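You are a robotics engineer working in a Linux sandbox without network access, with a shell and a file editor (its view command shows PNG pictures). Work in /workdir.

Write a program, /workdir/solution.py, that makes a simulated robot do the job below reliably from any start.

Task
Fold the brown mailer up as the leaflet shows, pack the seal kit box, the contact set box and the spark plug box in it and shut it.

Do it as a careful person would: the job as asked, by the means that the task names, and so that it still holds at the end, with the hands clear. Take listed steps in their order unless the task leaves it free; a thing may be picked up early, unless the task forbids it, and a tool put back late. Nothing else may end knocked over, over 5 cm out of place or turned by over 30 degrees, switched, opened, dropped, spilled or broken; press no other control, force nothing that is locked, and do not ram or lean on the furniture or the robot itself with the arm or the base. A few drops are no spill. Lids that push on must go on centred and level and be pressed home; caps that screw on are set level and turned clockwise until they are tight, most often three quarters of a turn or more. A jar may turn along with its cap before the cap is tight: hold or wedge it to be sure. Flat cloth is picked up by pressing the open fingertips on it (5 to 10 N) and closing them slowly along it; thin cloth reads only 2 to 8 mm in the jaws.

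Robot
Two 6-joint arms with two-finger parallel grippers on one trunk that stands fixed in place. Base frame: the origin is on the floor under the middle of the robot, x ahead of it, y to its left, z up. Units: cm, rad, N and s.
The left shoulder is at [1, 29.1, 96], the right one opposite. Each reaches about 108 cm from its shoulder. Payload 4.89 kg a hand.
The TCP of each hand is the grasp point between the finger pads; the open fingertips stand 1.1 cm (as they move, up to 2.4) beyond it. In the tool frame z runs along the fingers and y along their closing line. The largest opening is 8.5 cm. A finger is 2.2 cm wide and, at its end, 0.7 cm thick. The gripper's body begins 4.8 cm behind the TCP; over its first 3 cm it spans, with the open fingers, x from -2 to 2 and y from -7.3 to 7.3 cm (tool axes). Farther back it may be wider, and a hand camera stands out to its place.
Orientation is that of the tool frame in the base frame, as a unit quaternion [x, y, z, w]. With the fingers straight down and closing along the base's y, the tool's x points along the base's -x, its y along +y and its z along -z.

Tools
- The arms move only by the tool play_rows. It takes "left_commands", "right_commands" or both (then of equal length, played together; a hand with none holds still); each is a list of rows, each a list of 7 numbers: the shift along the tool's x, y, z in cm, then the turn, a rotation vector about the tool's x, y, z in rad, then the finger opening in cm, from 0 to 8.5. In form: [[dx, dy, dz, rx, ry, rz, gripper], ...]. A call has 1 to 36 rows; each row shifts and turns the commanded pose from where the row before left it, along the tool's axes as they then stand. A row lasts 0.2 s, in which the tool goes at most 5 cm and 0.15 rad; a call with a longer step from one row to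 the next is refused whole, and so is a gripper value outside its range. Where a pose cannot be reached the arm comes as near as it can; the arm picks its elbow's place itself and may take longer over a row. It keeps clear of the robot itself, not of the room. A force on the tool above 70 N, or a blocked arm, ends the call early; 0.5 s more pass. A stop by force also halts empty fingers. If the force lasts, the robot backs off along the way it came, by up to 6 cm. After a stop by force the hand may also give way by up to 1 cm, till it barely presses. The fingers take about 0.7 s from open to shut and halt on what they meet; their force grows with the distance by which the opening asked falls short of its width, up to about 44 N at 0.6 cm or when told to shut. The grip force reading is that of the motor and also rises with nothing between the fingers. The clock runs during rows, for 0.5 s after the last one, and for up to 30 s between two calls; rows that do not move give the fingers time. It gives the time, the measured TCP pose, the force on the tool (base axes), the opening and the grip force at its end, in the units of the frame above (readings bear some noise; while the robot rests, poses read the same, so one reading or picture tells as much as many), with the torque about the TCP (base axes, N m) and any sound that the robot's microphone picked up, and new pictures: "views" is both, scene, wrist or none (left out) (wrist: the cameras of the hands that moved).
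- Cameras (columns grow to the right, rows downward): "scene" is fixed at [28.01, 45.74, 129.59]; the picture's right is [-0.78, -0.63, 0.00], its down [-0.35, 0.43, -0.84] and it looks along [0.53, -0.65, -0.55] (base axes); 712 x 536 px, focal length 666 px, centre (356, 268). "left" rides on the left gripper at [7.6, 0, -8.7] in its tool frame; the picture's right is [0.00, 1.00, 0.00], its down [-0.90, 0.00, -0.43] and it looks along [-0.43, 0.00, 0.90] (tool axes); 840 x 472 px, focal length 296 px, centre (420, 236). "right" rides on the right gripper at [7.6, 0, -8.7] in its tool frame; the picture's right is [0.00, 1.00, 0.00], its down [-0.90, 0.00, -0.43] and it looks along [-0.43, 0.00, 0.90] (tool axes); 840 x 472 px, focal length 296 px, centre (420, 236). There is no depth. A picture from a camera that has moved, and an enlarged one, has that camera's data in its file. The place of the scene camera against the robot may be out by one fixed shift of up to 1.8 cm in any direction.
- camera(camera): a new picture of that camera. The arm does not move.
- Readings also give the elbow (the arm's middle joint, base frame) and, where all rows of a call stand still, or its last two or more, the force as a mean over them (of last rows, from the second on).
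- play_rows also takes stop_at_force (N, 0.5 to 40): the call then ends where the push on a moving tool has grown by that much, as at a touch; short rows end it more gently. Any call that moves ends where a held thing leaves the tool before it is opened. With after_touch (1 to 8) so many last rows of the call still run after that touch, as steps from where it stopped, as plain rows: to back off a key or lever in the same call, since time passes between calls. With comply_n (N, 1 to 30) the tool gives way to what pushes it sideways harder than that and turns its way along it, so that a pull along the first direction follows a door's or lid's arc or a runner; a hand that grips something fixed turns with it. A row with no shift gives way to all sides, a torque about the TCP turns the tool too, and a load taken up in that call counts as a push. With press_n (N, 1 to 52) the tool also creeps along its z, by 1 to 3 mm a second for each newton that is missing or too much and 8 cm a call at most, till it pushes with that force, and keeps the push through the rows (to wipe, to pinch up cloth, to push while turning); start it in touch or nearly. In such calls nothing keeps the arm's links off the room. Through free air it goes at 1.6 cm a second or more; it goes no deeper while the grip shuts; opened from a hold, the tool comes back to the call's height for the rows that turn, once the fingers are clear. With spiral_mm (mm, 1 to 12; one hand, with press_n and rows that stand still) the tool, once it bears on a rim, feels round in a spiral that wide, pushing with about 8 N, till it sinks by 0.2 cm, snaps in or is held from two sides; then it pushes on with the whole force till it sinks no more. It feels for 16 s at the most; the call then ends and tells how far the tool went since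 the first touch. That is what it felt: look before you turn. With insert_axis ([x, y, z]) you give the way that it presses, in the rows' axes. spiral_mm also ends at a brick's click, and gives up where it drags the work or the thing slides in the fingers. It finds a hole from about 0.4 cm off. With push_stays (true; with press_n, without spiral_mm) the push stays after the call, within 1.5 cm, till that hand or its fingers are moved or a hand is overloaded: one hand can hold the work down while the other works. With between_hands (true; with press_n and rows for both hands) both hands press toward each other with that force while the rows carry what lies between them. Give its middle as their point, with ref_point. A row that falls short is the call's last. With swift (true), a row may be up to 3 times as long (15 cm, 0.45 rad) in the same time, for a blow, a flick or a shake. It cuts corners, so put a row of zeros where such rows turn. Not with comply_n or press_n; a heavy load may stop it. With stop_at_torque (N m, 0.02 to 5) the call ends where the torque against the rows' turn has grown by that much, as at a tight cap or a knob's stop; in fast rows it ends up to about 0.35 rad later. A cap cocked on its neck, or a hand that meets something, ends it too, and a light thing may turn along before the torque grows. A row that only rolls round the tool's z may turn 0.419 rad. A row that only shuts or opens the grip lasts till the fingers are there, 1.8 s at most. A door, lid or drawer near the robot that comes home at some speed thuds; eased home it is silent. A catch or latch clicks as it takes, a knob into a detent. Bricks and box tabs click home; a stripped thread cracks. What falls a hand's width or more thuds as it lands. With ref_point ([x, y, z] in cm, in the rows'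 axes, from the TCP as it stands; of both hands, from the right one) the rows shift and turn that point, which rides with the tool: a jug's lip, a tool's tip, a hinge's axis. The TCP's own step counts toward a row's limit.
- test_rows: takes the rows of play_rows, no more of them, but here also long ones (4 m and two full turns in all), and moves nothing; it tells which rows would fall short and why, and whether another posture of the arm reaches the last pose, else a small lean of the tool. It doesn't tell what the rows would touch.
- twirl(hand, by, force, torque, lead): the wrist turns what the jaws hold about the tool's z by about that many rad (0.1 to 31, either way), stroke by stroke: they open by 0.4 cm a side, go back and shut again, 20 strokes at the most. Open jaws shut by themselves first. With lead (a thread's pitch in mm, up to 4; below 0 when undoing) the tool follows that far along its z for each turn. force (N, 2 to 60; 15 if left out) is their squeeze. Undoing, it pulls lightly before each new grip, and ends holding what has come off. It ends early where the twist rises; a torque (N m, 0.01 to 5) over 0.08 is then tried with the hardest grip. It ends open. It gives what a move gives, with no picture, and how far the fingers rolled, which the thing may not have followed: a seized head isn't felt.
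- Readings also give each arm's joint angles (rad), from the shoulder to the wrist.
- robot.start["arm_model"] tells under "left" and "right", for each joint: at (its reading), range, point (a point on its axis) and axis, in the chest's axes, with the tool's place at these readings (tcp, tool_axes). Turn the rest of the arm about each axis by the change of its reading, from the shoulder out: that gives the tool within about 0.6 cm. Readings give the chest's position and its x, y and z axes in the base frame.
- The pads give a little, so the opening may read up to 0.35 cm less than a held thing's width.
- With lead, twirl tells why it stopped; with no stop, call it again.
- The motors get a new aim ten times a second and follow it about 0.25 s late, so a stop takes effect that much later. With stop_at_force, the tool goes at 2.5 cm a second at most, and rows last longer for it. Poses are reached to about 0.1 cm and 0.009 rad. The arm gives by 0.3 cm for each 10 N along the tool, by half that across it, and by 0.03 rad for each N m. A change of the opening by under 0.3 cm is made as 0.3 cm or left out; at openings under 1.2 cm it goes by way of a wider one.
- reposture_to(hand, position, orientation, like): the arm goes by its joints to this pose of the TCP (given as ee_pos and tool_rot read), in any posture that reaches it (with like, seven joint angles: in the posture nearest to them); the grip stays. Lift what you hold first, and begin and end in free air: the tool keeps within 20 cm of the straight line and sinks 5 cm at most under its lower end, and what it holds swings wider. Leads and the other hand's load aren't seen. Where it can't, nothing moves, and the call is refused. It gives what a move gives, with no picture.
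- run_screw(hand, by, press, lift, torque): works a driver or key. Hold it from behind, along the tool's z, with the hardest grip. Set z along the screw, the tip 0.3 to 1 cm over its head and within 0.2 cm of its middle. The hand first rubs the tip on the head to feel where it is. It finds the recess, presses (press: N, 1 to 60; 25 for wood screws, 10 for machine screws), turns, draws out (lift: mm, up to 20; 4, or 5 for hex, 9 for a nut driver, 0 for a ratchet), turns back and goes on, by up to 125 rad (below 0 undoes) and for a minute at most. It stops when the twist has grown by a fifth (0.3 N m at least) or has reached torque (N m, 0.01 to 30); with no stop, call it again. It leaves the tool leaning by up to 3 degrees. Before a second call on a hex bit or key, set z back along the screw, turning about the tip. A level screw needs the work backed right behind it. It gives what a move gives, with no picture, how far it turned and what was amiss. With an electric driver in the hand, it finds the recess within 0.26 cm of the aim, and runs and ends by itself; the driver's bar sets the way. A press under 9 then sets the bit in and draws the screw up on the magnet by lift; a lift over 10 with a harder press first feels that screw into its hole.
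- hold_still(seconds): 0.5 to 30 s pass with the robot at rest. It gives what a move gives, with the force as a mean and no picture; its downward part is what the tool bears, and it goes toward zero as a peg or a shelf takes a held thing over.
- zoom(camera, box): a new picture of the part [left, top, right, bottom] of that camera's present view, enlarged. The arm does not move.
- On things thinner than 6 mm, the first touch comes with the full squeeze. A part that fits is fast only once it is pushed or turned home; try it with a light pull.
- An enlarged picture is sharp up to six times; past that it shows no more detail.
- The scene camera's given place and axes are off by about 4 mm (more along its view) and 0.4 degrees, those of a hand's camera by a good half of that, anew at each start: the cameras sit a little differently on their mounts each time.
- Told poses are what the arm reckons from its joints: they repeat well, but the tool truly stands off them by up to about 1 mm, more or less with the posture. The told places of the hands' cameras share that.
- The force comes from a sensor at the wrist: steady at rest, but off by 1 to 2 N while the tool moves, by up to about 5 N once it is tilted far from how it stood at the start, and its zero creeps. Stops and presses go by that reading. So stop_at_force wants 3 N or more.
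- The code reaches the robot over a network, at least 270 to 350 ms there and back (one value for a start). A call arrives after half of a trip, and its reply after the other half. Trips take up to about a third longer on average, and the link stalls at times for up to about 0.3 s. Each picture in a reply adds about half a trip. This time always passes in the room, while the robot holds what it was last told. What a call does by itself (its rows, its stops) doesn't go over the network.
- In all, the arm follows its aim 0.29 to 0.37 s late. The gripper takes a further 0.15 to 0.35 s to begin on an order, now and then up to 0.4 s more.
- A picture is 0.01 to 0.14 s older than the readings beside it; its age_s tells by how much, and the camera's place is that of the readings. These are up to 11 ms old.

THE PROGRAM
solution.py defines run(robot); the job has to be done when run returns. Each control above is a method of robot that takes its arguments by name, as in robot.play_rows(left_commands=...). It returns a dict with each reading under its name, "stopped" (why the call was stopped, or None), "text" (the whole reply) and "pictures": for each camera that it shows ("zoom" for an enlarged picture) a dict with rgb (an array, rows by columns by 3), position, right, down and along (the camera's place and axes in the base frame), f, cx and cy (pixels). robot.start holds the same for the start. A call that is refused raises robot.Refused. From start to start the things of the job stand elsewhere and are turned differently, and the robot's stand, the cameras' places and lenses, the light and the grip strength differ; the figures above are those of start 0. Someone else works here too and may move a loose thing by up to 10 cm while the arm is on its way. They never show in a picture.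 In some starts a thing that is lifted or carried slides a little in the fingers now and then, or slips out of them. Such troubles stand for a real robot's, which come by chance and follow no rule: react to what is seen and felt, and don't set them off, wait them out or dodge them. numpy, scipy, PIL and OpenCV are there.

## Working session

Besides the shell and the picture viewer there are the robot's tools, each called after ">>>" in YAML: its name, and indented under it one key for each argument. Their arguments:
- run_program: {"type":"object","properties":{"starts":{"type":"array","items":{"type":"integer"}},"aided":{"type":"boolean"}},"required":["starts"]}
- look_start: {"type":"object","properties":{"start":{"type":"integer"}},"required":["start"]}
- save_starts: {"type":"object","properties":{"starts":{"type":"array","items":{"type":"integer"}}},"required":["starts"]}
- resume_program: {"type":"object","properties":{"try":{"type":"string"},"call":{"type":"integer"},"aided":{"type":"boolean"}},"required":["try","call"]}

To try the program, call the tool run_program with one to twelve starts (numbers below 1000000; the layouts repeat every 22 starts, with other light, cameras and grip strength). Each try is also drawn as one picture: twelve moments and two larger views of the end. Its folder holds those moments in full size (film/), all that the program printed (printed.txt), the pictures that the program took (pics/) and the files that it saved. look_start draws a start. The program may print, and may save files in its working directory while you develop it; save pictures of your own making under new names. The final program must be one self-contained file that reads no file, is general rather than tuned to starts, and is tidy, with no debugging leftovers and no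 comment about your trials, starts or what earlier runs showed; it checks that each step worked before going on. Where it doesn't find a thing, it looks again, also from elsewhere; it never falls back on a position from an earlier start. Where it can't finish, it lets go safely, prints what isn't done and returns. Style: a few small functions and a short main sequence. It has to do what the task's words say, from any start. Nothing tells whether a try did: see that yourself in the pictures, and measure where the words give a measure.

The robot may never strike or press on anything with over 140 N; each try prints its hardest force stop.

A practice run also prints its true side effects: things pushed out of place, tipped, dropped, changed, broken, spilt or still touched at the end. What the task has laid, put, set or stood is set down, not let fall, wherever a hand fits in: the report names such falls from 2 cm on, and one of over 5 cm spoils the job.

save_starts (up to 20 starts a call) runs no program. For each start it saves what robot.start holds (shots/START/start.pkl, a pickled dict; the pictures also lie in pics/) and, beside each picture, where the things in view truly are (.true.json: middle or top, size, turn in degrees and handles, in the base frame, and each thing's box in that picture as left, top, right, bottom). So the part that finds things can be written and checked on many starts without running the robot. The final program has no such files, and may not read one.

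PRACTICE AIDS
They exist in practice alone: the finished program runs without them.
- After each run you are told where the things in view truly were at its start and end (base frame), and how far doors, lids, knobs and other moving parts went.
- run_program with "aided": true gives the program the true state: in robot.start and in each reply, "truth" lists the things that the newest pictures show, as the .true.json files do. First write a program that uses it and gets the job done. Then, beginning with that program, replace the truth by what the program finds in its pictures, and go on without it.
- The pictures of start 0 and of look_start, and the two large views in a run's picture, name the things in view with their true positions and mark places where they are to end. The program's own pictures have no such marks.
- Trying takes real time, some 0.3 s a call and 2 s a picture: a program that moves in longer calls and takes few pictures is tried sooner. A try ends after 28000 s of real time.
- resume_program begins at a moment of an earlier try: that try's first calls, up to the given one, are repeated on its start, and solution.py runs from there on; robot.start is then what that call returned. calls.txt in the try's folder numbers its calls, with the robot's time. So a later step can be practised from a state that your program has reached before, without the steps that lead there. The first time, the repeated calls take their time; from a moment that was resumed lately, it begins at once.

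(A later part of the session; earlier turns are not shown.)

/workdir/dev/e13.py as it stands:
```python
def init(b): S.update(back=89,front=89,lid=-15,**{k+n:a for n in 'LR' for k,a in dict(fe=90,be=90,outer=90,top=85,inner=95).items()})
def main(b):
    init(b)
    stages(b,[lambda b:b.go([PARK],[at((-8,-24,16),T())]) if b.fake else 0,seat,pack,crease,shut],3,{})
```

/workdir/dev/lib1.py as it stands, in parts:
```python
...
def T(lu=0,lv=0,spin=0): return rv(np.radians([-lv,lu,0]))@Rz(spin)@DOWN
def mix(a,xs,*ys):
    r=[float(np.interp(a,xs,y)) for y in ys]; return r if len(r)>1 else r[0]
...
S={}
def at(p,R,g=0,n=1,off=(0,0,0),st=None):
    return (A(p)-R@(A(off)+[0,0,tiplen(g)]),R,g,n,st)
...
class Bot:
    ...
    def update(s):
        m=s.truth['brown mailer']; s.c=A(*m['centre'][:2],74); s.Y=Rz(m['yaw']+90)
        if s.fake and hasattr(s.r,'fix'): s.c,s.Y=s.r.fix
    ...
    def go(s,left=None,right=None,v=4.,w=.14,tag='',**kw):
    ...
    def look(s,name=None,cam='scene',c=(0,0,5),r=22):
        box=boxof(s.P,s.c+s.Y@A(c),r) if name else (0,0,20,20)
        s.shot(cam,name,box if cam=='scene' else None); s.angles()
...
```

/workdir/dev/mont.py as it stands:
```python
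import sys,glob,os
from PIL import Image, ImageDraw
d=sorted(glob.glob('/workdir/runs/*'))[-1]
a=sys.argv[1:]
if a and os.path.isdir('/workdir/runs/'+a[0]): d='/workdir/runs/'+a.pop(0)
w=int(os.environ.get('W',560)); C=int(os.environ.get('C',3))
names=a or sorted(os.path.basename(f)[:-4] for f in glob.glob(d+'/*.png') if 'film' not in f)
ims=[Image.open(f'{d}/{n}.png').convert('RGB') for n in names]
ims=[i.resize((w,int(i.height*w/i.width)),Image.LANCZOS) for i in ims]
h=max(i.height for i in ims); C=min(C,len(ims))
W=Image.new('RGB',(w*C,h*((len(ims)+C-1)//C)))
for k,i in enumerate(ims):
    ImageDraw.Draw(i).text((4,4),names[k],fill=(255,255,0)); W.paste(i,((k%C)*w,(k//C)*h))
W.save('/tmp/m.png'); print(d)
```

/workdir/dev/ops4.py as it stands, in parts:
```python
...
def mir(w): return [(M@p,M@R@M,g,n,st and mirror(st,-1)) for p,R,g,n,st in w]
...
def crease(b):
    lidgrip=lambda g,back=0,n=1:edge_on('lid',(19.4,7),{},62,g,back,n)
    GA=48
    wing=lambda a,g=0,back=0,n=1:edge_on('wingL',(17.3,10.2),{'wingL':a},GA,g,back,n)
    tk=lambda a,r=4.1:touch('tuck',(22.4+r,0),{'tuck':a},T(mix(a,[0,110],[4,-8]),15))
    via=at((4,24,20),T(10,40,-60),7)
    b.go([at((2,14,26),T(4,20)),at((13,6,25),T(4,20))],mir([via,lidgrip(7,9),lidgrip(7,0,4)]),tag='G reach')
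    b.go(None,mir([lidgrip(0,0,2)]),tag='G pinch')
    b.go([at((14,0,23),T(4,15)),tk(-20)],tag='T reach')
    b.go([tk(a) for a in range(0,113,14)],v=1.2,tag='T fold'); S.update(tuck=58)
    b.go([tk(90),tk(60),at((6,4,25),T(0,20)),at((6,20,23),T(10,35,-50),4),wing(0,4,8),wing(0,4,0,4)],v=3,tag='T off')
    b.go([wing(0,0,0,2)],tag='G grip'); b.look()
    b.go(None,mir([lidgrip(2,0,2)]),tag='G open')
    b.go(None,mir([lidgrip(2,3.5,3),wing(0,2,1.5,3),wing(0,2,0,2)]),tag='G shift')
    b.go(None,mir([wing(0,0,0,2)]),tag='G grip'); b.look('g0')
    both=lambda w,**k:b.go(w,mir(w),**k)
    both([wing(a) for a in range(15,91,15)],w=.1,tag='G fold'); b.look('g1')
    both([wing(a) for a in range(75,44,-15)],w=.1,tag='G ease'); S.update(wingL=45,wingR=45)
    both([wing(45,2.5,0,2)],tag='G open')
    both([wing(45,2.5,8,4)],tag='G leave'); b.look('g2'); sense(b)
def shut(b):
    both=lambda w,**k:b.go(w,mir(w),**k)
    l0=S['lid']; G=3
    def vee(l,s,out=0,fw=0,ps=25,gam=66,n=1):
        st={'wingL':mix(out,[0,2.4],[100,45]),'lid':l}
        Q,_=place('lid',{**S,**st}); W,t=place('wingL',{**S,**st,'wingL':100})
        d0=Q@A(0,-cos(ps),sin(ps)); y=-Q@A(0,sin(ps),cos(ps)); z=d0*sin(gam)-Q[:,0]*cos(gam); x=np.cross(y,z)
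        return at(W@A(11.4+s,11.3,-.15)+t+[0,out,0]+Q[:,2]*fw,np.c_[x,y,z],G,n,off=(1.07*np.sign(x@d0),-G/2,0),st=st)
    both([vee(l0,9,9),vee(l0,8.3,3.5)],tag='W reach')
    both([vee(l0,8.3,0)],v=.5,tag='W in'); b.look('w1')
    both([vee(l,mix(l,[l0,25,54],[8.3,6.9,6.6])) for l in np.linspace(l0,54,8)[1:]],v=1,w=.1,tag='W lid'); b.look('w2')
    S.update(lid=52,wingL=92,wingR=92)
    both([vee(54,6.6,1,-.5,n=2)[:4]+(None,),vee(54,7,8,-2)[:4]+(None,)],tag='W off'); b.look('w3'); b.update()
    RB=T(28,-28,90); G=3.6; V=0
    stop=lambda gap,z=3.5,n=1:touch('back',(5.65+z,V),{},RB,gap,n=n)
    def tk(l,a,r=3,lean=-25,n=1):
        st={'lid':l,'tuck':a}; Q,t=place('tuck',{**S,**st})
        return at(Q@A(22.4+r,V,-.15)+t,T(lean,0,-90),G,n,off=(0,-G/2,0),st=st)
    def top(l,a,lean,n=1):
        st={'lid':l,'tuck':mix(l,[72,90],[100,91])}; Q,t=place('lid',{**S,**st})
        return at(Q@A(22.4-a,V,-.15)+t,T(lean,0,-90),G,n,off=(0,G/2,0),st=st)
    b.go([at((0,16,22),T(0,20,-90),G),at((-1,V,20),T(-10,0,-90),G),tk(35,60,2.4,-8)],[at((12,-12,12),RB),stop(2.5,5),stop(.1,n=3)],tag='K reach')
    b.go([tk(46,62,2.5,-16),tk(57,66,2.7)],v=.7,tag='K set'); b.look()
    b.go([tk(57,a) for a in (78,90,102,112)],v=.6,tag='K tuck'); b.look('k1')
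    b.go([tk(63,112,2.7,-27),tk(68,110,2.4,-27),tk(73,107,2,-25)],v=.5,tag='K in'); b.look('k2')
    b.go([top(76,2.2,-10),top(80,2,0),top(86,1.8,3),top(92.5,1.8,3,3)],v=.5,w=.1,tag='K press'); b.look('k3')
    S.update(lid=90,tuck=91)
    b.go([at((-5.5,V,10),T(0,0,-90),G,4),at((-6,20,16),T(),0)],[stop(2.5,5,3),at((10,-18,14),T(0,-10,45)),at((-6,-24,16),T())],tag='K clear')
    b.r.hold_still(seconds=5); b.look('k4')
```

```bash
cd /workdir/dev; sed -i 's/both=lambda w,\*\*k:b.go(w,mir(w),\*\*k)/both=lambda way,**k:b.go(way,mir(way),**k)/' ops4.py; ./mk.sh lib1.py ops.py ops2.py ops4.py e13.py; cat fake.py; python3 fake.py 45; X=62 python3 fake.py 45 | tail -20; X=70.4 python3 fake.py 45 | tail -20
```

```text
import numpy as np, pickle
from scipy.spatial.transform import Rotation as Rot
A=np.array
def rv(v): return Rot.from_rotvec(v).as_matrix()
class Arm:
    def __init__(s,m):
        s.idx=[0,1,3,4,5,6]
        s.q0=A(m['at'])[s.idx]; s.P=A(m['point'])[s.idx]+[0,0,96]; s.W=A(m['axis'])[s.idx]; s.W/=np.linalg.norm(s.W,axis=1)[:,None]
        s.tcp=A(m['tcp'])+[0,0,96]; s.R0=Rot.from_matrix(A(m['tool_axes']).T).as_matrix(); s.rng=A(m['range'])[s.idx]; s.q=s.q0.copy()
    def fk(s,q):
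        R=np.eye(3); t=np.zeros(3); Ps=[]; Ws=[]
        for i in range(6):
            p=R@s.P[i]+t; w=R@s.W[i]; Ps.append(p); Ws.append(w)
            D=rv(w*(q[i]-s.q0[i])); R=D@R; t=D@(t-p)+p
        return R@s.tcp+t,R@s.R0,A(Ps),A(Ws)
    def ik(s,p,R,q=None,it=40):
        q=(s.q if q is None else q).copy()
        for _ in range(it):
            x,Q,P,W=s.fk(q)
            e=np.r_[p-x,30*Rot.from_matrix(R@Q.T).as_rotvec()]
            if np.linalg.norm(e)<.01: break
            J=np.vstack([np.cross(W,x-P).T,30*W.T])
            d=J.T@np.linalg.solve(J@J.T+.5*np.eye(6),e)
            q=np.clip(q+d/max(1,np.abs(d).max()/.3),s.rng[:,0],s.rng[:,1])
        return q,np.linalg.norm(e)
    def balls(s,q,g):
        x,R,P,W=s.fk(q); out=[]
        def cap(a,b,r,name):
            for t in np.linspace(0,1,max(2,int(np.linalg.norm(b-a)/2.5))): out.append((*(a+(b-a)*t),r,name))
        side=(P[4]-P[3])/np.linalg.norm(P[4]-P[3])
        cap(P[1],P[2]+side*13.1,5.8,0); cap(P[2]+side*13.1,P[2],5.8,0); cap(P[2],P[3],4.2,1)
        cap(P[3]-side*2,P[4],4.2,2)
        w3=x-R[:,2]*24.2; f=(w3-P[4])/10
        cap(P[4]-f*2,w3,4.2,3); cap(w3-R[:,2]*2,x-R[:,2]*11,4.3,4)
        T=lambda *v: x+R@A(v,float)
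        cap(T(7.6,0,-9.5),T(8.6,0,-11.5),2.6,5); cap(T(-5,0,-11),T(-5,0,-13),2,5)
        tip=2.4-1.3*(g/8.5)**2
        for sg in (-1,1):
            cap(T(0,sg*(g/2+.4),tip-.9),T(0,sg*(g/2+.4),tip-3.5),.9,7)
            cap(T(0,sg*(g/2+1.6),tip-4.8),T(0,sg*(4.9+g*.07),-7),1.6,6); cap(T(0,sg*3,-8.5),T(0,0,-8),3,6)
        return A(out)
NAMES=['upper','fore','w1','w2','hand','cam','knuckle','finger']
import sys; sys.path.insert(0,'/workdir/dev')
from hand import parts
def polydist(X,poly):
    P=A(poly,float); Q=np.roll(P,-1,0); E=Q-P
    d=X[:,None,:2]-P; t=np.clip((d*E).sum(-1)/(E*E).sum(-1),0,1); e=np.linalg.norm(d-t[...,None]*E,axis=-1).min(1)
    cr=E[:,0]*d[...,1]-E[:,1]*d[...,0]; ins=(cr>=0).all(1)|(cr<=0).all(1)
    z=np.abs(X[:,2])-.15
    return np.where(ins,z,np.hypot(e,np.maximum(z,0)))
class Refused(Exception): pass
class Fake:
    Refused=Refused
    def __init__(s,n,verbose=True):
        s.start=pickle.load(open(f'/workdir/shots/{n}/start.pkl','rb'))
        import json
        T={}
        for c in ['scene','left','right']:
            for t in json.load(open(f'/workdir/shots/{n}/pics/000_{c}.true.json'))['things']: T[t['name']]=t
        s.start['truth']=[dict(t,now=45) if 'now' in t else t for t in T.values()]
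        s.arm={h:Arm(s.start['arm_model'][h]) for h in ('left','right')}
        s.cmd={h:s.arm[h].fk(s.arm[h].q)[:2] for h in s.arm}; s.g={h:8.5 for h in s.arm}; s.t=0; s.n=0; s.verbose=verbose; s.tag=''
    def reply(s):
        r=dict(s.start); r['t']=round(s.t,1); r['text']=''; r['pictures']=dict(r['pictures'],zoom=r['pictures']['scene'])
        for h,a in s.arm.items():
            p,R=a.fk(a.q)[:2]; r[h+'_ee_pos']=p.round(2).tolist(); r[h+'_tool_rot']=Rot.from_matrix(R).as_quat().round(3).tolist(); r[h+'_gripper_width']=s.g[h]
            r[h+'_joint angles']=np.insert(a.q,2,0).tolist()
        return r
    def note(s,bot,i,tag,S,place,SHAPES):
        s.bot,s.i0,s.tag,s.S,s.place,s.SHAPES=bot,i,tag,S,place,SHAPES
        if not hasattr(s,'over'): s.over={'left':{},'right':{}}; s.prev={'left':{},'right':{}}
    def clear(s,i,near):
        b=s.bot
        for h,sts in b.sts.items():
            if s.i0+i<len(sts):
                st,f=sts[s.i0+i]; st=st or {}; a=s.prev[h]
                s.over[h]={k:a.get(k,s.S.get(k,0))*(1-f)+st.get(k,s.S.get(k,0))*f for k in {*a,*st}}
                if f==1: s.prev[h]=st; s.over[h]=dict(st)
        ang={**s.S,**s.over['left'],**s.over['right']}; pl={k:s.place(k,ang) for k in s.SHAPES}; W={}
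        for h,a in s.arm.items():
            p,R=a.fk(a.q)[:2]; p=b.Y.T@(p-b.c); R=b.Y.T@R; W[h]={}
            z=(parts(s.g[h])['tip']@R.T+p)[:,2].min()
            if z<-.2: p=p+[0,0,.3-z]
            for nm,X in parts(s.g[h]).items():
                X=X@R.T+p; W[h][nm]=X
                def put(k,d):
                    k=h[0].upper()+nm+'-'+k
                    if d<near.get(k,(9,))[0]: near[k]=(d,i)
                if nm not in('tip','pad'): put('table',X[:,2].min())
                for k,(Q,t) in pl.items():
                    if nm=='tip' or nm=='pad' and Q[2,2]>.99: continue
                    Z=(X-t)@Q; Z=Z[np.abs(Z[:,2])<1.5]
                    if len(Z): put(k,polydist(Z,s.SHAPES[k]).min()+(.6 if nm=='pad' and(k=='base' or k in s.over[h]) else 0))
                for k,(lo,hi) in getattr(s,'blocks',{}).items():
                    put(k,np.linalg.norm(np.maximum(0,np.maximum(A(lo)-X,X-A(hi))),axis=1).min())
        from scipy.spatial import cKDTree
        d=cKDTree(np.concatenate(list(W['left'].values()))).query(np.concatenate(list(W['right'].values())),distance_upper_bound=4)[0].min()
        if d-1.5<near.get('hands',(9,))[0]: near['hands']=(d-1.5,i)
    def play_rows(s,left_commands=None,right_commands=None,**kw):
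        rows={h:r for h,r in (('left',left_commands),('right',right_commands)) if r}; s.n+=1
        n=len(next(iter(rows.values()))); near={}; worst=(99,); low=(99,); err={h:0 for h in rows}; marg={h:(9,) for h in rows}
        for i in range(n):
            for h in rows:
                r=A(rows[h][i]); assert np.linalg.norm(r[:3])<=5.001 and np.linalg.norm(r[3:6])<=(.42 if abs(r[3])+abs(r[4])<1e-9 else .1501),r
                p,R=s.cmd[h]; s.cmd[h]=(p+R@r[:3],R@rv(r[3:6])); s.g[h]=r[6]
                a=s.arm[h]; a.q,e=a.ik(*s.cmd[h]); err[h]=max(err[h],e)
                m=np.minimum(a.q-a.rng[:,0],a.rng[:,1]-a.q); m[4]=min(m[4],abs(np.sin(a.q[4]))); marg[h]=min(marg[h],(round(m.min(),2),int(m.argmin())))
            if hasattr(s,'bot'): s.clear(i,near)
            L,Rr=[s.arm[h].balls(s.arm[h].q,s.g[h]) for h in ('left','right')]
            D=np.linalg.norm(L[:,None,:3]-Rr[None,:,:3],axis=2)-L[:,None,3]-Rr[None,:,3]
            k=np.unravel_index(D.argmin(),D.shape); worst=min(worst,(round(D.min(),1),NAMES[int(L[k[0],4])],NAMES[int(Rr[k[1],4])],i))
            for h,X in (('L',L),('R',Rr)):
                X=X[(X[:,4]<7)&(X[:,4]>0)]; z=X[:,2]-X[:,3]-74; low=min(low,(round(z.min(),1),h,NAMES[int(X[z.argmin(),4])]))
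        s.t+=n*.2+.9
        m=[f'{k}:{d:.1f}@{i}' for k,(d,i) in sorted(near.items(),key=lambda x:x[1]) if d<.7]
        if worst[0]<2 and not {worst[1],worst[2]}<={'cam','knuckle','finger'}: m.append('GAP%s'%(worst,))
        if low[0]<1.5 and low[2] in('fore','w1','w2'): m.append('LOW%s'%(low,))
        m+=[f'IK {h} {e:.1f}' for h,e in err.items() if e>.05]+[f'LIM {h} j{x[1]+1} {x[0]}' for h,x in marg.items() if x[0]<.2]
        if (m or s.verbose) and not getattr(s,"quiet",0): print(s.n,s.tag,f'({n})',*m)
        return s.reply()
    def zoom(s,**k): s.n+=1; return s.reply()
    camera=zoom
    def hold_still(s,seconds): s.n+=1; s.t+=seconds; return s.reply()
if __name__=='__main__':
    import sys,os
    os.makedirs('/tmp/fk',exist_ok=True); os.chdir('/tmp/fk')
    ns={}; exec(open('/workdir/solution.py').read(),ns)
    f=Fake(int(sys.argv[1]),'v' in sys.argv)
    if 'X' in os.environ: f.fix=(A([float(os.environ['X']),float(os.environ.get('Y',0)),74]),np.eye(3))
    ns['run'](f); print('t',f.t,'calls',f.n)
25 G pinch (2) Rlink-wingR:-0.1@0 Rpad-wingR:-0.1@0 Rpad-lid:-0.1@0
26 T reach (4) Rlink-wingR:-0.1@0 Rpad-wingR:-0.1@0 Rpad-lid:-0.1@0 Lpad-tuck:0.5@3
27 T fold (14) Rlink-wingR:-0.1@0 Rpad-wingR:-0.1@0 Rpad-lid:-0.1@0 Rpad-tuck:0.4@13 Lpad-tuck:0.5@1
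28 T off (21) Rlink-wingR:-0.1@0 Rpad-wingR:-0.1@0 Rpad-lid:-0.1@0
29 G grip (2) Rlink-wingR:-0.1@0 Rpad-wingR:-0.1@0 Rpad-lid:-0.1@0 Llink-wingL:-0.1@0 Lpad-wingL:0.5@0
31 G open (2) Llink-wingL:-0.1@0 Lpad-wingL:0.5@0 Rlink-wingR:0.7@0
32 G shift (8) Llink-wingL:-0.1@0 Lpad-wingL:0.5@0
33 G grip (2) Llink-wingL:-0.1@0 Rlink-wingR:-0.1@0 Lpad-wingL:0.5@0 Rpad-wingR:0.5@0
35 G fold (18) Llink-wingL:-0.1@7 Rlink-wingR:-0.1@0 Lpad-wingL:0.5@7 Rpad-wingR:0.5@0
37 G ease (9) Llink-wingL:-0.1@8 Rlink-wingR:-0.1@8 Lpad-wingL:0.5@8 Rpad-wingR:0.5@8
48 K reach (17) Rpad-back:0.4@16
49 K set (8) Rpad-back:0.4@0
51 K tuck (7) Rpad-back:0.4@0
53 K in (6) Rpad-back:0.4@0
55 K press (10) Rpad-back:0.4@0
t 118.59999999999997 calls 59
25 G pinch (2) Rlink-wingR:-0.1@0 Rpad-wingR:-0.1@0 Rpad-lid:-0.1@0
26 T reach (4) Rlink-wingR:-0.1@0 Rpad-wingR:-0.1@0 Rpad-lid:-0.1@0 Lpad-tuck:0.5@3
27 T fold (14) Rlink-wingR:-0.1@0 Rpad-wingR:-0.1@0 Rpad-lid:-0.1@0 Rpad-tuck:0.4@13 Lpad-tuck:0.5@1
28 T off (21) Rlink-wingR:-0.1@0 Rpad-wingR:-0.1@0 Rpad-lid:-0.1@0
29 G grip (2) Rlink-wingR:-0.1@0 Rpad-wingR:-0.1@0 Rpad-lid:-0.1@0 Llink-wingL:-0.1@0 Lpad-wingL:0.5@0
31 G open (2) Llink-wingL:-0.1@0 Lpad-wingL:0.5@0 Rlink-wingR:0.7@0
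32 G shift (8) Llink-wingL:-0.1@0 Lpad-wingL:0.5@0
33 G grip (2) Llink-wingL:-0.1@0 Rlink-wingR:-0.1@0 Lpad-wingL:0.5@0 Rpad-wingR:0.5@0
35 G fold (18) Llink-wingL:-0.1@12 Rlink-wingR:-0.1@0 Lpad-wingL:0.5@10 Rpad-wingR:0.5@0
37 G ease (9) Llink-wingL:-0.1@4 Rlink-wingR:-0.1@8 Lpad-wingL:0.5@6 Rpad-wingR:0.5@8
48 K reach (17) Rpad-back:0.4@16
49 K set (8) Rpad-back:0.4@0
51 K tuck (7) Rpad-back:0.4@0
53 K in (6) Rpad-back:0.4@0
55 K press (10) Rpad-back:0.4@0
t 118.79999999999997 calls 59
25 G pinch (2) Rpad-wingR:-0.1@0 Rlink-wingR:-0.1@0 Rpad-lid:-0.1@0
26 T reach (4) Rpad-wingR:-0.1@0 Rlink-wingR:-0.1@0 Rpad-lid:-0.1@0 Lpad-tuck:0.5@3
27 T fold (14) Rpad-wingR:-0.1@0 Rlink-wingR:-0.1@0 Rpad-lid:-0.1@0 Rpad-tuck:0.4@13 Lpad-tuck:0.5@1
28 T off (21) Rpad-wingR:-0.1@0 Rlink-wingR:-0.1@0 Rpad-lid:-0.1@0
29 G grip (2) Rpad-wingR:-0.1@0 Rlink-wingR:-0.1@0 Rpad-lid:-0.1@0 Llink-wingL:-0.1@0 Lpad-wingL:0.5@0
31 G open (2) Llink-wingL:-0.1@0 Lpad-wingL:0.5@0 Rlink-wingR:0.7@0
32 G shift (8) Llink-wingL:-0.1@0 Lpad-wingL:0.5@0
33 G grip (2) Llink-wingL:-0.1@0 Rlink-wingR:-0.1@0 Lpad-wingL:0.5@0 Rpad-wingR:0.5@0
35 G fold (18) Llink-wingL:-0.1@9 Rlink-wingR:-0.1@0 Lpad-wingL:0.5@8 Rpad-wingR:0.5@0
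37 G ease (9) Llink-wingL:-0.1@7 Rlink-wingR:-0.1@8 Lpad-wingL:0.5@8 Rpad-wingR:0.5@8
48 K reach (17) Rpad-back:0.4@16 IK right 4.3 LIM right j3 0.0
49 K set (8) Rpad-back:0.4@0
51 K tuck (7) Rpad-back:0.4@0
53 K in (6) Rpad-back:0.4@0
55 K press (10) Rpad-back:0.4@0
t 118.59999999999997 calls 59
```

>>> resume_program:
  try: "027_start45"
  call: 153
  aided: true

```text
start 45: the program ran to its end; ended at 451 s after 38 calls; force stops 0; side effects: pk points was dropped, not set down; contact set box was let fall 13 cm into its place; picture: runs/028_start45/film.png
truly, at the start (base frame, cm): brown mailer middle [66.4, 4.2, 74.1], turned -89.0 degrees; seal kit box middle [85.7, -33.1, 74.9], turned 91.0 degrees; brown mailer inside top [66.8, 4.2, 74.3], turned -89.0 degrees; contact set box middle [81.7, -16.3, 74.9], turned -81.0 degrees; spark plug box middle [91.9, 34.4, 75.1], turned -142.0 degrees; brown mailer right inner wall middle [66.7, -14.9, 74.1], turned to 0.0 degrees (shut 90.0, open 0.0); brown mailer right wall top middle [66.6, -11.8, 74.1], turned to 0.0 degrees (shut 90.0, open 0.0); brown mailer left inner wall middle [66.1, 23.4, 74.1], turned to 0.0 degrees (shut 90.0, open 0.0); brown mailer right front ear middle [58.1, -7.9, 74.1], turned to -0.0 degrees (shut 90.0, open 0.0); brown mailer right outer wall middle [66.6, -8.5, 74.1], turned to -0.0 degrees (shut 90.0, open 0.0); brown mailer left wall top middle [66.1, 20.2, 74.1], turned to 0.0 degrees (shut 90.0, open 0.0); brown mailer left outer wall middle [66.2, 17.0, 74.1], turned to -0.0 degrees (shut 90.0, open 0.0); brown mailer left back ear middle [74.6, 16.3, 74.1], turned to 0.0 degrees (shut 90.0, open 0.0); brown mailer right back ear middle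 [75.0, -7.6, 74.1], turned to 0.0 degrees (shut 90.0, open 0.0); brown mailer left front ear middle [57.8, 16.1, 74.1], turned to -0.0 degrees (shut 90.0, open 0.0); brown mailer left lid wing middle [83.2, 15.3, 74.1], turned to 0.0 degrees (shut 90.0, open 0.0)
truly, at the end (base frame, cm): brown mailer middle [66.5, 4.0, 74.2], turned -89.0 degrees; seal kit box middle [66.4, -1.4, 75.2], turned 0.0 degrees; brown mailer inside top [66.9, 4.0, 74.3], turned -89.0 degrees; contact set box middle [69.0, -14.6, 74.9], turned -167.0 degrees; spark plug box middle [66.1, 8.6, 75.4], turned 177.0 degrees; brown mailer left lid wing middle [68.5, 13.9, 84.6], turned to 55.3 degrees (shut 90.0, open 0.0); brown mailer left wall top middle [66.4, 13.5, 79.9], turned to 94.9 degrees (shut 90.0, open 0.0); brown mailer right lid wing middle [68.8, -5.9, 84.6], turned to 54.9 degrees (shut 90.0, open 0.0); brown mailer left outer wall middle [66.4, 13.8, 77.1], turned to 89.6 degrees (shut 90.0, open 0.0); brown mailer left inner wall middle [66.4, 13.2, 77.0], turned to 85.4 degrees (shut 90.0, open 0.0); brown mailer right wall top middle [66.6, -5.5, 79.9], turned to 94.9 degrees (shut 90.0, open 0.0); brown mailer left back ear middle [69.5, 13.5, 76.9], turned to 89.5 degrees (shut 90.0, open 0.0); brown mailer tuck flap middle [66.0, 4.0, 89.8], turned to 81.2 degrees (shut 90.0, open 0.0); brown mailer right outer wall middle [66.7, -5.9, 77.1], turned to 89.6 degrees (shut 90.0, open 0.0); brown mailer right inner wall middle [66.6, -5.2, 77.0], turned to 85.4 degrees (shut 90.0, open 0.0); brown mailer lid middle [70.3, 4.0, 85.1], turned to 20.0 degrees (shut 90.0, open 0.0)
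truly, parts that move: brown mailer right inner wall turns from 90 (shut) to 0 (open) degrees: 0 at the start, 0 to 98.5 on the way, 85.4 at the end; brown mailer right wall top turns from 90 (shut) to 0 (open) degrees: 0 at the start, 0 to 95.1 on the way, 94.9 at the end; brown mailer left inner wall turns from 90 (shut) to 0 (open) degrees: 0 at the start, 0 to 98.4 on the way, 85.4 at the end; brown mailer right front ear turns from 90 (shut) to 0 (open) degrees: -0 at the start, -0 to -0 on the way, -0 at the end; brown mailer right outer wall turns from 90 (shut) to 0 (open) degrees: -0 at the start, -0 to 89.6 on the way, 89.6 at the end; brown mailer left wall top turns from 90 (shut) to 0 (open) degrees: 0 at the start, 0 to 95 on the way, 94.9 at the end; brown mailer left outer wall turns from 90 (shut) to 0 (open) degrees: -0 at the start, -0 to 89.6 on the way, 89.6 at the end; brown mailer left back ear turns from 90 (shut) to 0 (open) degrees: 0 at the start, 0 to 89.5 on the way, 89.5 at the end
```

```bash
cd /workdir/dev; cat $(W=480 C=3 python3 mont.py)/log.txt
```

```text
    beL=90 feL=90 front=89 innerL=98 innerR=98 outerL=90 outerR=90 topL=81 topR=81 wingL=1 wingR=1 ([66.4, 4.2, 74.1], 1.0, 0)
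2 G reach t 369.1 L [12.9,5.9,25.1] F[-1,-1,0] R [8.1,-7.7,13.9] F[-2,3,-1] 6.99 
3 G pinch t 371.6 L F[0,0,-1] R [7.9,-7.0,13.6] F[-3,3,0] 0.29 
4 T reach t 373.5 L [12.2,-0.1,19.2] F[1,-1,-1] R F[-2,3,-1] 0.29 
5 T fold t 377.3 L [4.6,0.0,16.7] F[2,-1,2] R F[-2,5,1] 0.32 
6 T off t 382.6 L [7.3,10.2,11.8] F[0,-2,0] 4.01 R F[-2,3,-1] 0.29 
7 G grip t 384.9 L [7.3,10.2,11.7] F[1,-1,0] 0.32 R F[-3,4,0] 0.32 
    beL=90 innerL=98 innerR=98 lid=-16 outerL=90 outerR=90 topL=81 topR=81 tuck=55 ([66.5, 4.1, 74.2], 1.0, 0)
9 G open t 387.3 L F[1,-1,0] 0.32 R [7.9,-7.0,13.6] F[-2,4,-1] 1.99 
10 G shift t 389.9 L F[0,-1,0] 0.32 R [7.4,-10.2,11.5] F[-1,3,0] 1.99 
11 G grip t 392.0 L F[0,-2,0] 0.32 R [7.4,-10.2,11.5] F[-1,3,0] 0.32 
    beL=90 innerL=98 innerR=98 lid=-16 outerL=90 outerR=90 topL=81 topR=81 tuck=55 ([66.5, 4.1, 74.2], 2.0, 0)
13 G fold t 397.4 L [5.9,8.7,12.1] F[2,1,1] 0.29 R [6.0,-8.8,12.0] F[0,-3,3] 0.32 
    beL=90 innerL=98 innerR=98 lid=-17 outerL=90 outerR=90 topL=81 topR=81 tuck=55 wingL=89 wingR=91 ([66.5, 4.0, 74.1], 2.0, 0)
15 G ease t 401.2 L [6.3,9.7,12.0] F[1,0,1] 0.32 R [6.4,-9.8,11.9] F[-2,-2,3] 0.29 
16 G open t 403.9 L [6.3,9.8,12.0] F[1,-1,0] 2.49 R [6.4,-9.8,11.9] F[-1,0,-1] 2.49 
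17 G leave t 405.8 L [3.7,14.0,18.1] F[1,-1,0] 2.49 R [3.8,-14.0,18.1] F[-1,0,-1] 2.49 
    beL=90 innerL=98 innerR=98 lid=-16 outerL=90 outerR=90 topL=81 topR=81 tuck=55 wingL=45 wingR=46 ([66.5, 4.1, 74.1], 1.0, 0)
    beL=90 innerL=98 innerR=98 lid=-16 outerL=90 outerR=90 topL=81 topR=81 tuck=55 wingL=45 wingR=46 ([66.5, 4.1, 74.1], 1.0, 0)
20 W reach t 410.4 L [6.9,11.7,13.2] F[-1,0,0] 3.0 R [7.0,-11.7,13.2] F[-2,6,0] 3.0 
21 W in t 412.9 L [6.9,8.3,13.2] F[-1,2,2] 3.04 R [7.0,-8.3,13.1] F[-1,3,1] 3.04 
    beL=90 innerL=98 innerR=98 lid=-18 outerL=90 outerR=90 topL=81 topR=81 tuck=55 wingL=96 wingR=97 ([66.6, 4.1, 74.1], 1.0, 0)
23 W lid t 417.8 L [0.5,8.3,8.5] F[1,1,0] 3.04 R [0.6,-8.3,8.5] F[0,1,1] 3.04 
    beL=90 feL=90 innerL=98 innerR=98 lid=50 outerL=90 outerR=90 topL=81 topR=81 wingL=97 wingR=96 ([66.5, 4.1, 74.1], 2.0, 0)
25 W off t 420.5 L [1.5,16.2,10.3] F[0,-1,0] 3.0 R [1.5,-16.2,10.2] F[-2,3,-1] 3.0 
    beL=90 feL=90 innerL=98 innerR=98 lid=21 outerL=90 outerR=90 topL=81 topR=81 wingL=73 wingR=73 ([66.5, 4.0, 74.1], 1.0, 0)
27 K reach t 425.7 L [-1.1,0.1,15.8] F[0,1,10] 3.69 R [6.5,-0.1,3.5] F[0,3,1] 
28 K set t 428.4 L [-4.2,0.0,11.6] F[-1,1,4] 3.59 R F[0,3,1] 
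    back=91 beL=90 front=90 innerL=85 innerR=85 lid=27 outerR=90 topR=95 tuck=113 wingL=72 wingR=72 ([66.5, 4.0, 74.2], 1.0, 0)
30 K tuck t 431.5 L [-2.7,0.0,10.0] F[-2,1,3] 3.59 R F[2,3,1] 
    back=91 beL=90 front=90 innerR=85 lid=26 outerR=90 topL=95 topR=95 tuck=140 wingL=56 wingR=55 ([66.5, 4.0, 74.2], 1.0, 1)
32 K in t 434.6 L [-3.4,0.1,8.1] F[0,2,2] 3.59 R F[1,3,1] 
    back=90 beL=90 front=90 innerR=85 lid=19 outerR=90 topL=95 topR=95 tuck=112 wingL=55 wingR=55 ([66.5, 4.0, 74.2], 1.0, 0)
34 K press t 438.6 L [-5.3,0.1,6.0] F[-2,0,4] 3.59 R F[3,3,0] 
    back=90 beL=90 feL=90 front=90 innerR=85 lid=18 outerR=90 topL=95 topR=95 tuck=140 wingR=55 ([66.5, 4.0, 74.2], 1.0, 1)
36 K clear t 443.9 L [-6.1,20.1,15.9] F[0,-1,0] R [-6.0,-24.0,16.0] F[1,-1,0] 
    beL=90 feL=90 innerL=85 innerR=85 outerL=90 outerR=90 topL=95 topR=95 tuck=81 wingL=55 wingR=55 ([66.5, 4.0, 74.2], 1.0, 0)
```

View /tmp/m.png

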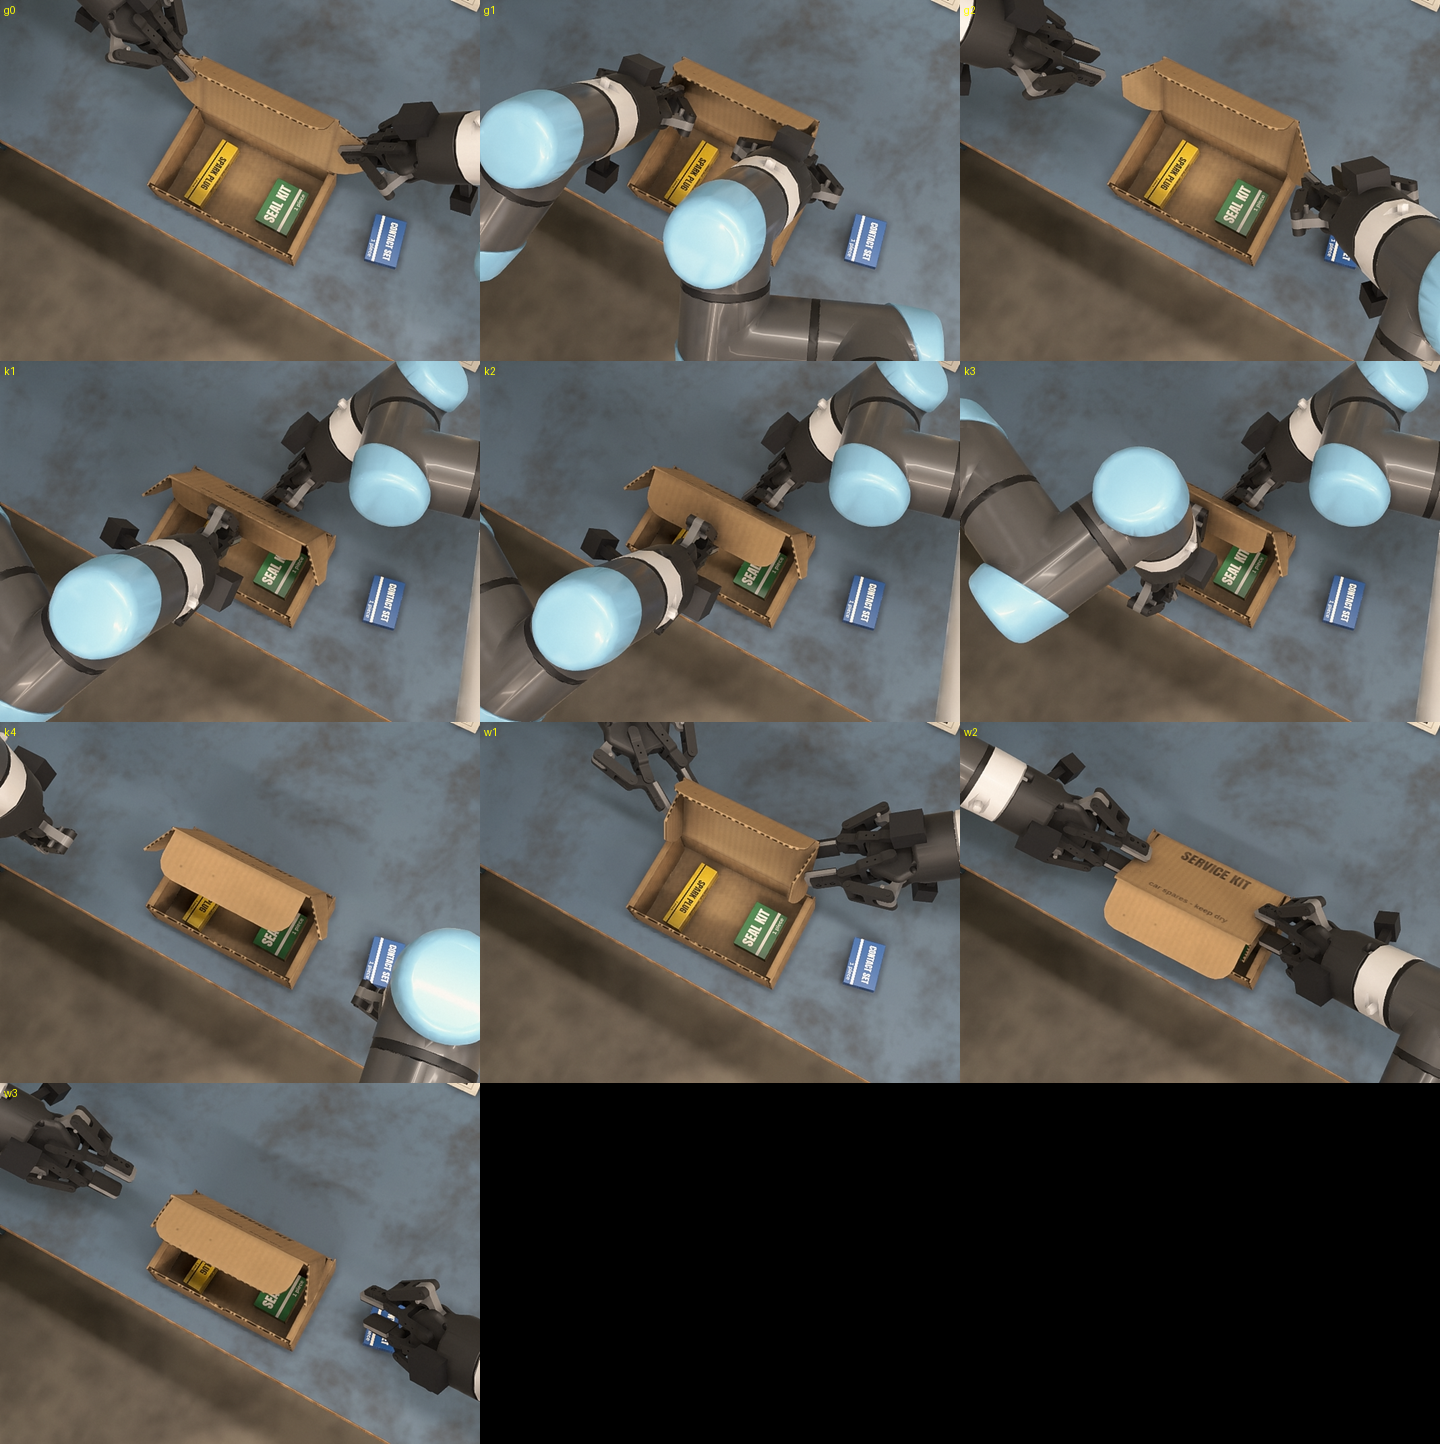

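```bash
cd /workdir/dev; python3 - <<'E'
s=open('ops4.py').read()
a=s.index("    both([vee(l,mix(l,[l0,25,54]"); b=s.index("    RB=T(28,-28,90)")
s=s[:a]+'''    both([vee(l,mix(l,[l0,25,58],[8.3,6.9,6.6])) for l in np.linspace(l0,58,8)[1:]],v=1,w=.1,tag='W lid')
    S.update(lid=55,wingL=92,wingR=92)
    off=[vee(58,6.6,.5,n=2)[:4]+(None,),vee(58,6.6,2,-.3,n=2)[:4]+(None,),vee(58,7,8,-2)[:4]+(None,)]
    both(off[:1],tag='W ease'); b.look('w2')
    b.go(off[1:],tag='W off'); b.look('w3')
'''+s[b:]
a=s.index("    b.go([at((0,16,22)"); b=s.index("    b.go([tk(57,a) for a")
s=s[:a]+'''    b.go([at((-2,16,20),T(0,20,-90),G),at((-4,V,19),T(-10,0,-90),G),tk(42,56,2.5,-16)],tag='K reach')
    b.go([tk(50,56,2.6,-20),tk(57,60,2.7)],v=.7,tag='K set'); b.look('w4')
    b.go(None,mir(off[1:])+[at((12,-12,10),RB),stop(2.5,5),stop(.1,n=3)],tag='K stop'); b.look('w5')
'''+s[b:]
s=s.replace("G=3.6; V=0\n    stop","G=3.6; V=0.\n    stop")
s=s.replace("    l0=S['lid']; G=3\n","    l0=S['lid']\n").replace("def vee(l,s,out=0,fw=0,ps=25,gam=66,n=1):","def vee(l,s,out=0,fw=0,ps=25,gam=66,n=1,G=3):")
open('ops4.py','w').write(s)
E
sed -i 's/crease,shut\],3,{})/crease,shut],4,{"tuck":55,"wingL":45,"wingR":45,"lid":-16})/' e13.py
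./mk.sh lib1.py ops.py ops2.py ops4.py e13.py; python3 fake.py 45; sed -n 168,176p ../runs/028_start45/calls.txt | cut -c1-150
```

```text
45 W ease (2) Rpad-lid:0.2@1 Lpad-lid:0.3@1 Lpad-wingL:0.4@1 Rpad-wingR:0.4@1
47 W off (4) Rpad-lid:0.2@0 Rpad-wingR:0.4@0
49 K reach (16) Rpad-wingR:-0.1@15 Rpad-lid:-0.1@14
50 K set (6) Rpad-lid:-0.1@0 Rpad-wingR:-0.1@0
52 K stop (22) Rpad-back:0.4@21
54 K tuck (7) Rpad-back:0.4@0
56 K in (6) Rpad-back:0.4@0
58 K press (10) Rpad-back:0.4@0
t 124.59999999999995 calls 62
168 401.2 s play_rows
169 403.9 s play_rows
170 405.8 s play_rows
171 406.1 s zoom
172 407.0 s zoom
173 410.4 s play_rows
174 412.9 s play_rows
175 413.3 s zoom
176 417.8 s play_rows
```

>>> resume_program:
  try: "028_start45"
  call: 172
  aided: true

```text
start 45: the program ran to its end; ended at 458 s after 23 calls; force stops 0; side effects: pk points was dropped, not set down; contact set box was let fall 13 cm into its place; picture: runs/029_start45/film.png
truly, at the start (base frame, cm): brown mailer middle [66.4, 4.2, 74.1], turned -89.0 degrees; seal kit box middle [85.7, -33.1, 74.9], turned 91.0 degrees; brown mailer inside top [66.8, 4.2, 74.3], turned -89.0 degrees; contact set box middle [81.7, -16.3, 74.9], turned -81.0 degrees; spark plug box middle [91.9, 34.4, 75.1], turned -142.0 degrees; brown mailer right inner wall middle [66.7, -14.9, 74.1], turned to 0.0 degrees (shut 90.0, open 0.0); brown mailer right wall top middle [66.6, -11.8, 74.1], turned to 0.0 degrees (shut 90.0, open 0.0); brown mailer left inner wall middle [66.1, 23.4, 74.1], turned to 0.0 degrees (shut 90.0, open 0.0); brown mailer right front ear middle [58.1, -7.9, 74.1], turned to -0.0 degrees (shut 90.0, open 0.0); brown mailer right outer wall middle [66.6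, -8.5, 74.1], turned to -0.0 degrees (shut 90.0, open 0.0); brown mailer left wall top middle [66.1, 20.2, 74.1], turned to 0.0 degrees (shut 90.0, open 0.0); brown mailer left outer wall middle [66.2, 17.0, 74.1], turned to -0.0 degrees (shut 90.0, open 0.0); brown mailer left back ear middle [74.6, 16.3, 74.1], turned to 0.0 degrees (shut 90.0, open 0.0); brown mailer right back ear middle [75.0, -7.6, 74.1], turned to 0.0 degrees (shut 90.0, open 0.0); brown mailer left front ear middle [57.8, 16.1, 74.1], turned to -0.0 degrees (shut 90.0, open 0.0); brown mailer left lid wing middle [83.2, 15.3, 74.1], turned to 0.0 degrees (shut 90.0, open 0.0)
truly, at the end (base frame, cm): brown mailer middle [66.5, 4.1, 74.1], turned -89.0 degrees; seal kit box middle [66.4, -1.3, 75.2], turned 0.0 degrees; brown mailer inside top [66.9, 4.1, 74.3], turned -89.0 degrees; contact set box middle [69.0, -14.6, 74.9], turned -167.0 degrees; spark plug box middle [66.0, 8.7, 75.4], turned 176.0 degrees; brown mailer left wall top middle [66.4, 13.6, 80.0], turned to 80.8 degrees (shut 90.0, open 0.0); brown mailer left outer wall middle [66.4, 13.9, 77.1], turned to 89.6 degrees (shut 90.0, open 0.0); brown mailer left lid wing middle [66.4, 12.8, 77.7], turned to 88.9 degrees (shut 90.0, open 0.0); brown mailer left inner wall middle [66.4, 13.2, 77.2], turned to 98.4 degrees (shut 90.0, open 0.0); brown mailer right wall top middle [66.6, -5.5, 80.0], turned to 80.7 degrees (shut 90.0, open 0.0); brown mailer right outer wall middle [66.6, -5.8, 77.1], turned to 89.6 degrees (shut 90.0, open 0.0); brown mailer right lid wing middle [66.6, -4.7, 77.7], turned to 88.9 degrees (shut 90.0, open 0.0); brown mailer right inner wall middle [66.6, -5.1, 77.2], turned to 98.5 degrees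 (shut 90.0, open 0.0); brown mailer right back ear middle [69.7, -5.4, 76.9], turned to 89.5 degrees (shut 90.0, open 0.0); brown mailer lid middle [66.5, 4.1, 79.8], turned to 90.1 degrees (shut 90.0, open 0.0); brown mailer tuck flap middle [61.1, 4.0, 77.1], turned to 89.5 degrees (shut 90.0, open 0.0)
truly, parts that move: brown mailer right inner wall turns from 90 (shut) to 0 (open) degrees: 0 at the start, 0 to 98.5 on the way, 98.5 at the end; brown mailer right wall top turns from 90 (shut) to 0 (open) degrees: 0 at the start, 0 to 80.7 on the way, 80.7 at the end; brown mailer left inner wall turns from 90 (shut) to 0 (open) degrees: 0 at the start, 0 to 98.4 on the way, 98.4 at the end; brown mailer right front ear turns from 90 (shut) to 0 (open) degrees: -0 at the start, -0 to -0 on the way, -0 at the end; brown mailer right outer wall turns from 90 (shut) to 0 (open) degrees: -0 at the start, -0 to 89.6 on the way, 89.6 at the end; brown mailer left wall top turns from 90 (shut) to 0 (open) degrees: 0 at the start, 0 to 80.8 on the way, 80.8 at the end; brown mailer left outer wall turns from 90 (shut) to 0 (open) degrees: -0 at the start, -0 to 89.6 on the way, 89.6 at the end; brown mailer left back ear turns from 90 (shut) to 0 (open) degrees: 0 at the start, 0 to 89.5 on the way, 89.5 at the end
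```

```bash
cd /workdir/dev; cat $(W=420 C=4 python3 mont.py)/log.txt
```

```text
    beL=90 beR=90 innerR=98 lid=-16 outerL=90 outerR=90 topL=81 topR=81 tuck=55 wingL=45 wingR=46 ([66.5, 4.1, 74.1], 1.0, 0)
2 W reach t 411.2 L [6.8,11.6,13.2] F[-1,-1,0] 3.0 R [6.9,-11.7,13.2] F[-1,6,0] 3.0 
3 W in t 413.6 L [6.9,8.3,13.2] F[-1,2,2] 3.04 R [6.9,-8.3,13.2] F[-1,4,0] 3.0 
    beL=90 beR=90 innerL=98 innerR=98 lid=-18 outerR=90 topL=81 topR=81 tuck=55 wingL=98 wingR=96 ([66.6, 4.1, 74.1], 1.0, 0)
5 W lid t 418.4 L [0.4,8.3,8.2] F[0,1,2] 3.04 R [0.4,-8.3,8.2] F[-3,1,2] 3.04 
6 W ease t 419.8 L [0.4,8.7,8.1] F[1,-1,0] 3.0 R [0.4,-8.7,8.1] F[-1,4,0] 3.04 
    beL=90 beR=90 innerL=98 innerR=98 lid=54 outerL=90 outerR=90 topL=81 topR=81 wingL=88 wingR=88 ([66.5, 4.1, 74.1], 1.0, 0)
8 W off t 422.5 L [1.1,16.2,9.9] F[1,-2,0] 3.0 R F[-1,2,0] 3.0 
    beL=90 beR=90 innerL=98 innerR=98 lid=54 outerL=90 outerR=90 topL=81 topR=81 wingL=88 wingR=88 ([66.5, 4.1, 74.1], 1.0, 0)
10 K reach t 427.8 L [-2.4,0.0,14.6] F[1,0,0] 3.59 R F[-1,3,0] 3.0 
11 K set t 430.0 L [-4.4,0.0,11.9] F[1,0,2] 3.59 R F[-1,3,-1] 3.0 
    back=91 beR=90 front=90 innerR=98 lid=54 outerR=90 topL=81 topR=81 tuck=63 wingL=88 wingR=88 ([66.4, 4.1, 74.1], 1.0, 0)
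13 K stop t 436.3 L F[1,1,2] 3.59 R [6.5,-0.0,3.7] F[1,3,1] 
    back=91 beL=90 beR=90 front=90 innerR=98 lid=53 outerR=90 topR=81 tuck=63 wingL=88 wingR=88 ([66.4, 4.1, 74.1], 1.0, 0)
15 K tuck t 439.6 L [-2.8,0.0,10.0] F[-4,1,4] 3.65 R F[2,3,1] 
    back=91 beL=90 beR=90 front=90 innerR=98 lid=55 outerR=90 topR=81 tuck=106 wingL=88 wingR=88 ([66.5, 4.1, 74.1], 1.0, 0)
17 K in t 442.7 L [-3.4,0.0,8.3] F[-1,1,6] 3.69 R F[3,3,1] 
    back=91 beL=90 beR=90 front=89 innerR=98 lid=66 topL=81 topR=81 tuck=104 wingL=88 wingR=88 ([66.5, 4.1, 74.1], 1.0, 0)
19 K press t 446.6 L [-5.3,0.0,6.0] F[0,0,3] 3.59 R F[1,3,1] 
    back=91 beR=90 front=89 innerL=98 innerR=98 lid=90 topL=81 topR=81 tuck=90 wingL=89 wingR=89 ([66.5, 4.1, 74.1], 1.0, 0)
21 K clear t 451.6 L [-6.0,20.0,16.0] F[0,0,0] R [-6.0,-24.1,16.0] F[2,0,1] 
    beL=90 beR=90 innerL=98 innerR=98 lid=90 outerL=90 outerR=90 topL=81 topR=81 wingL=89 wingR=89 ([66.5, 4.1, 74.1], 1.0, 0)
```

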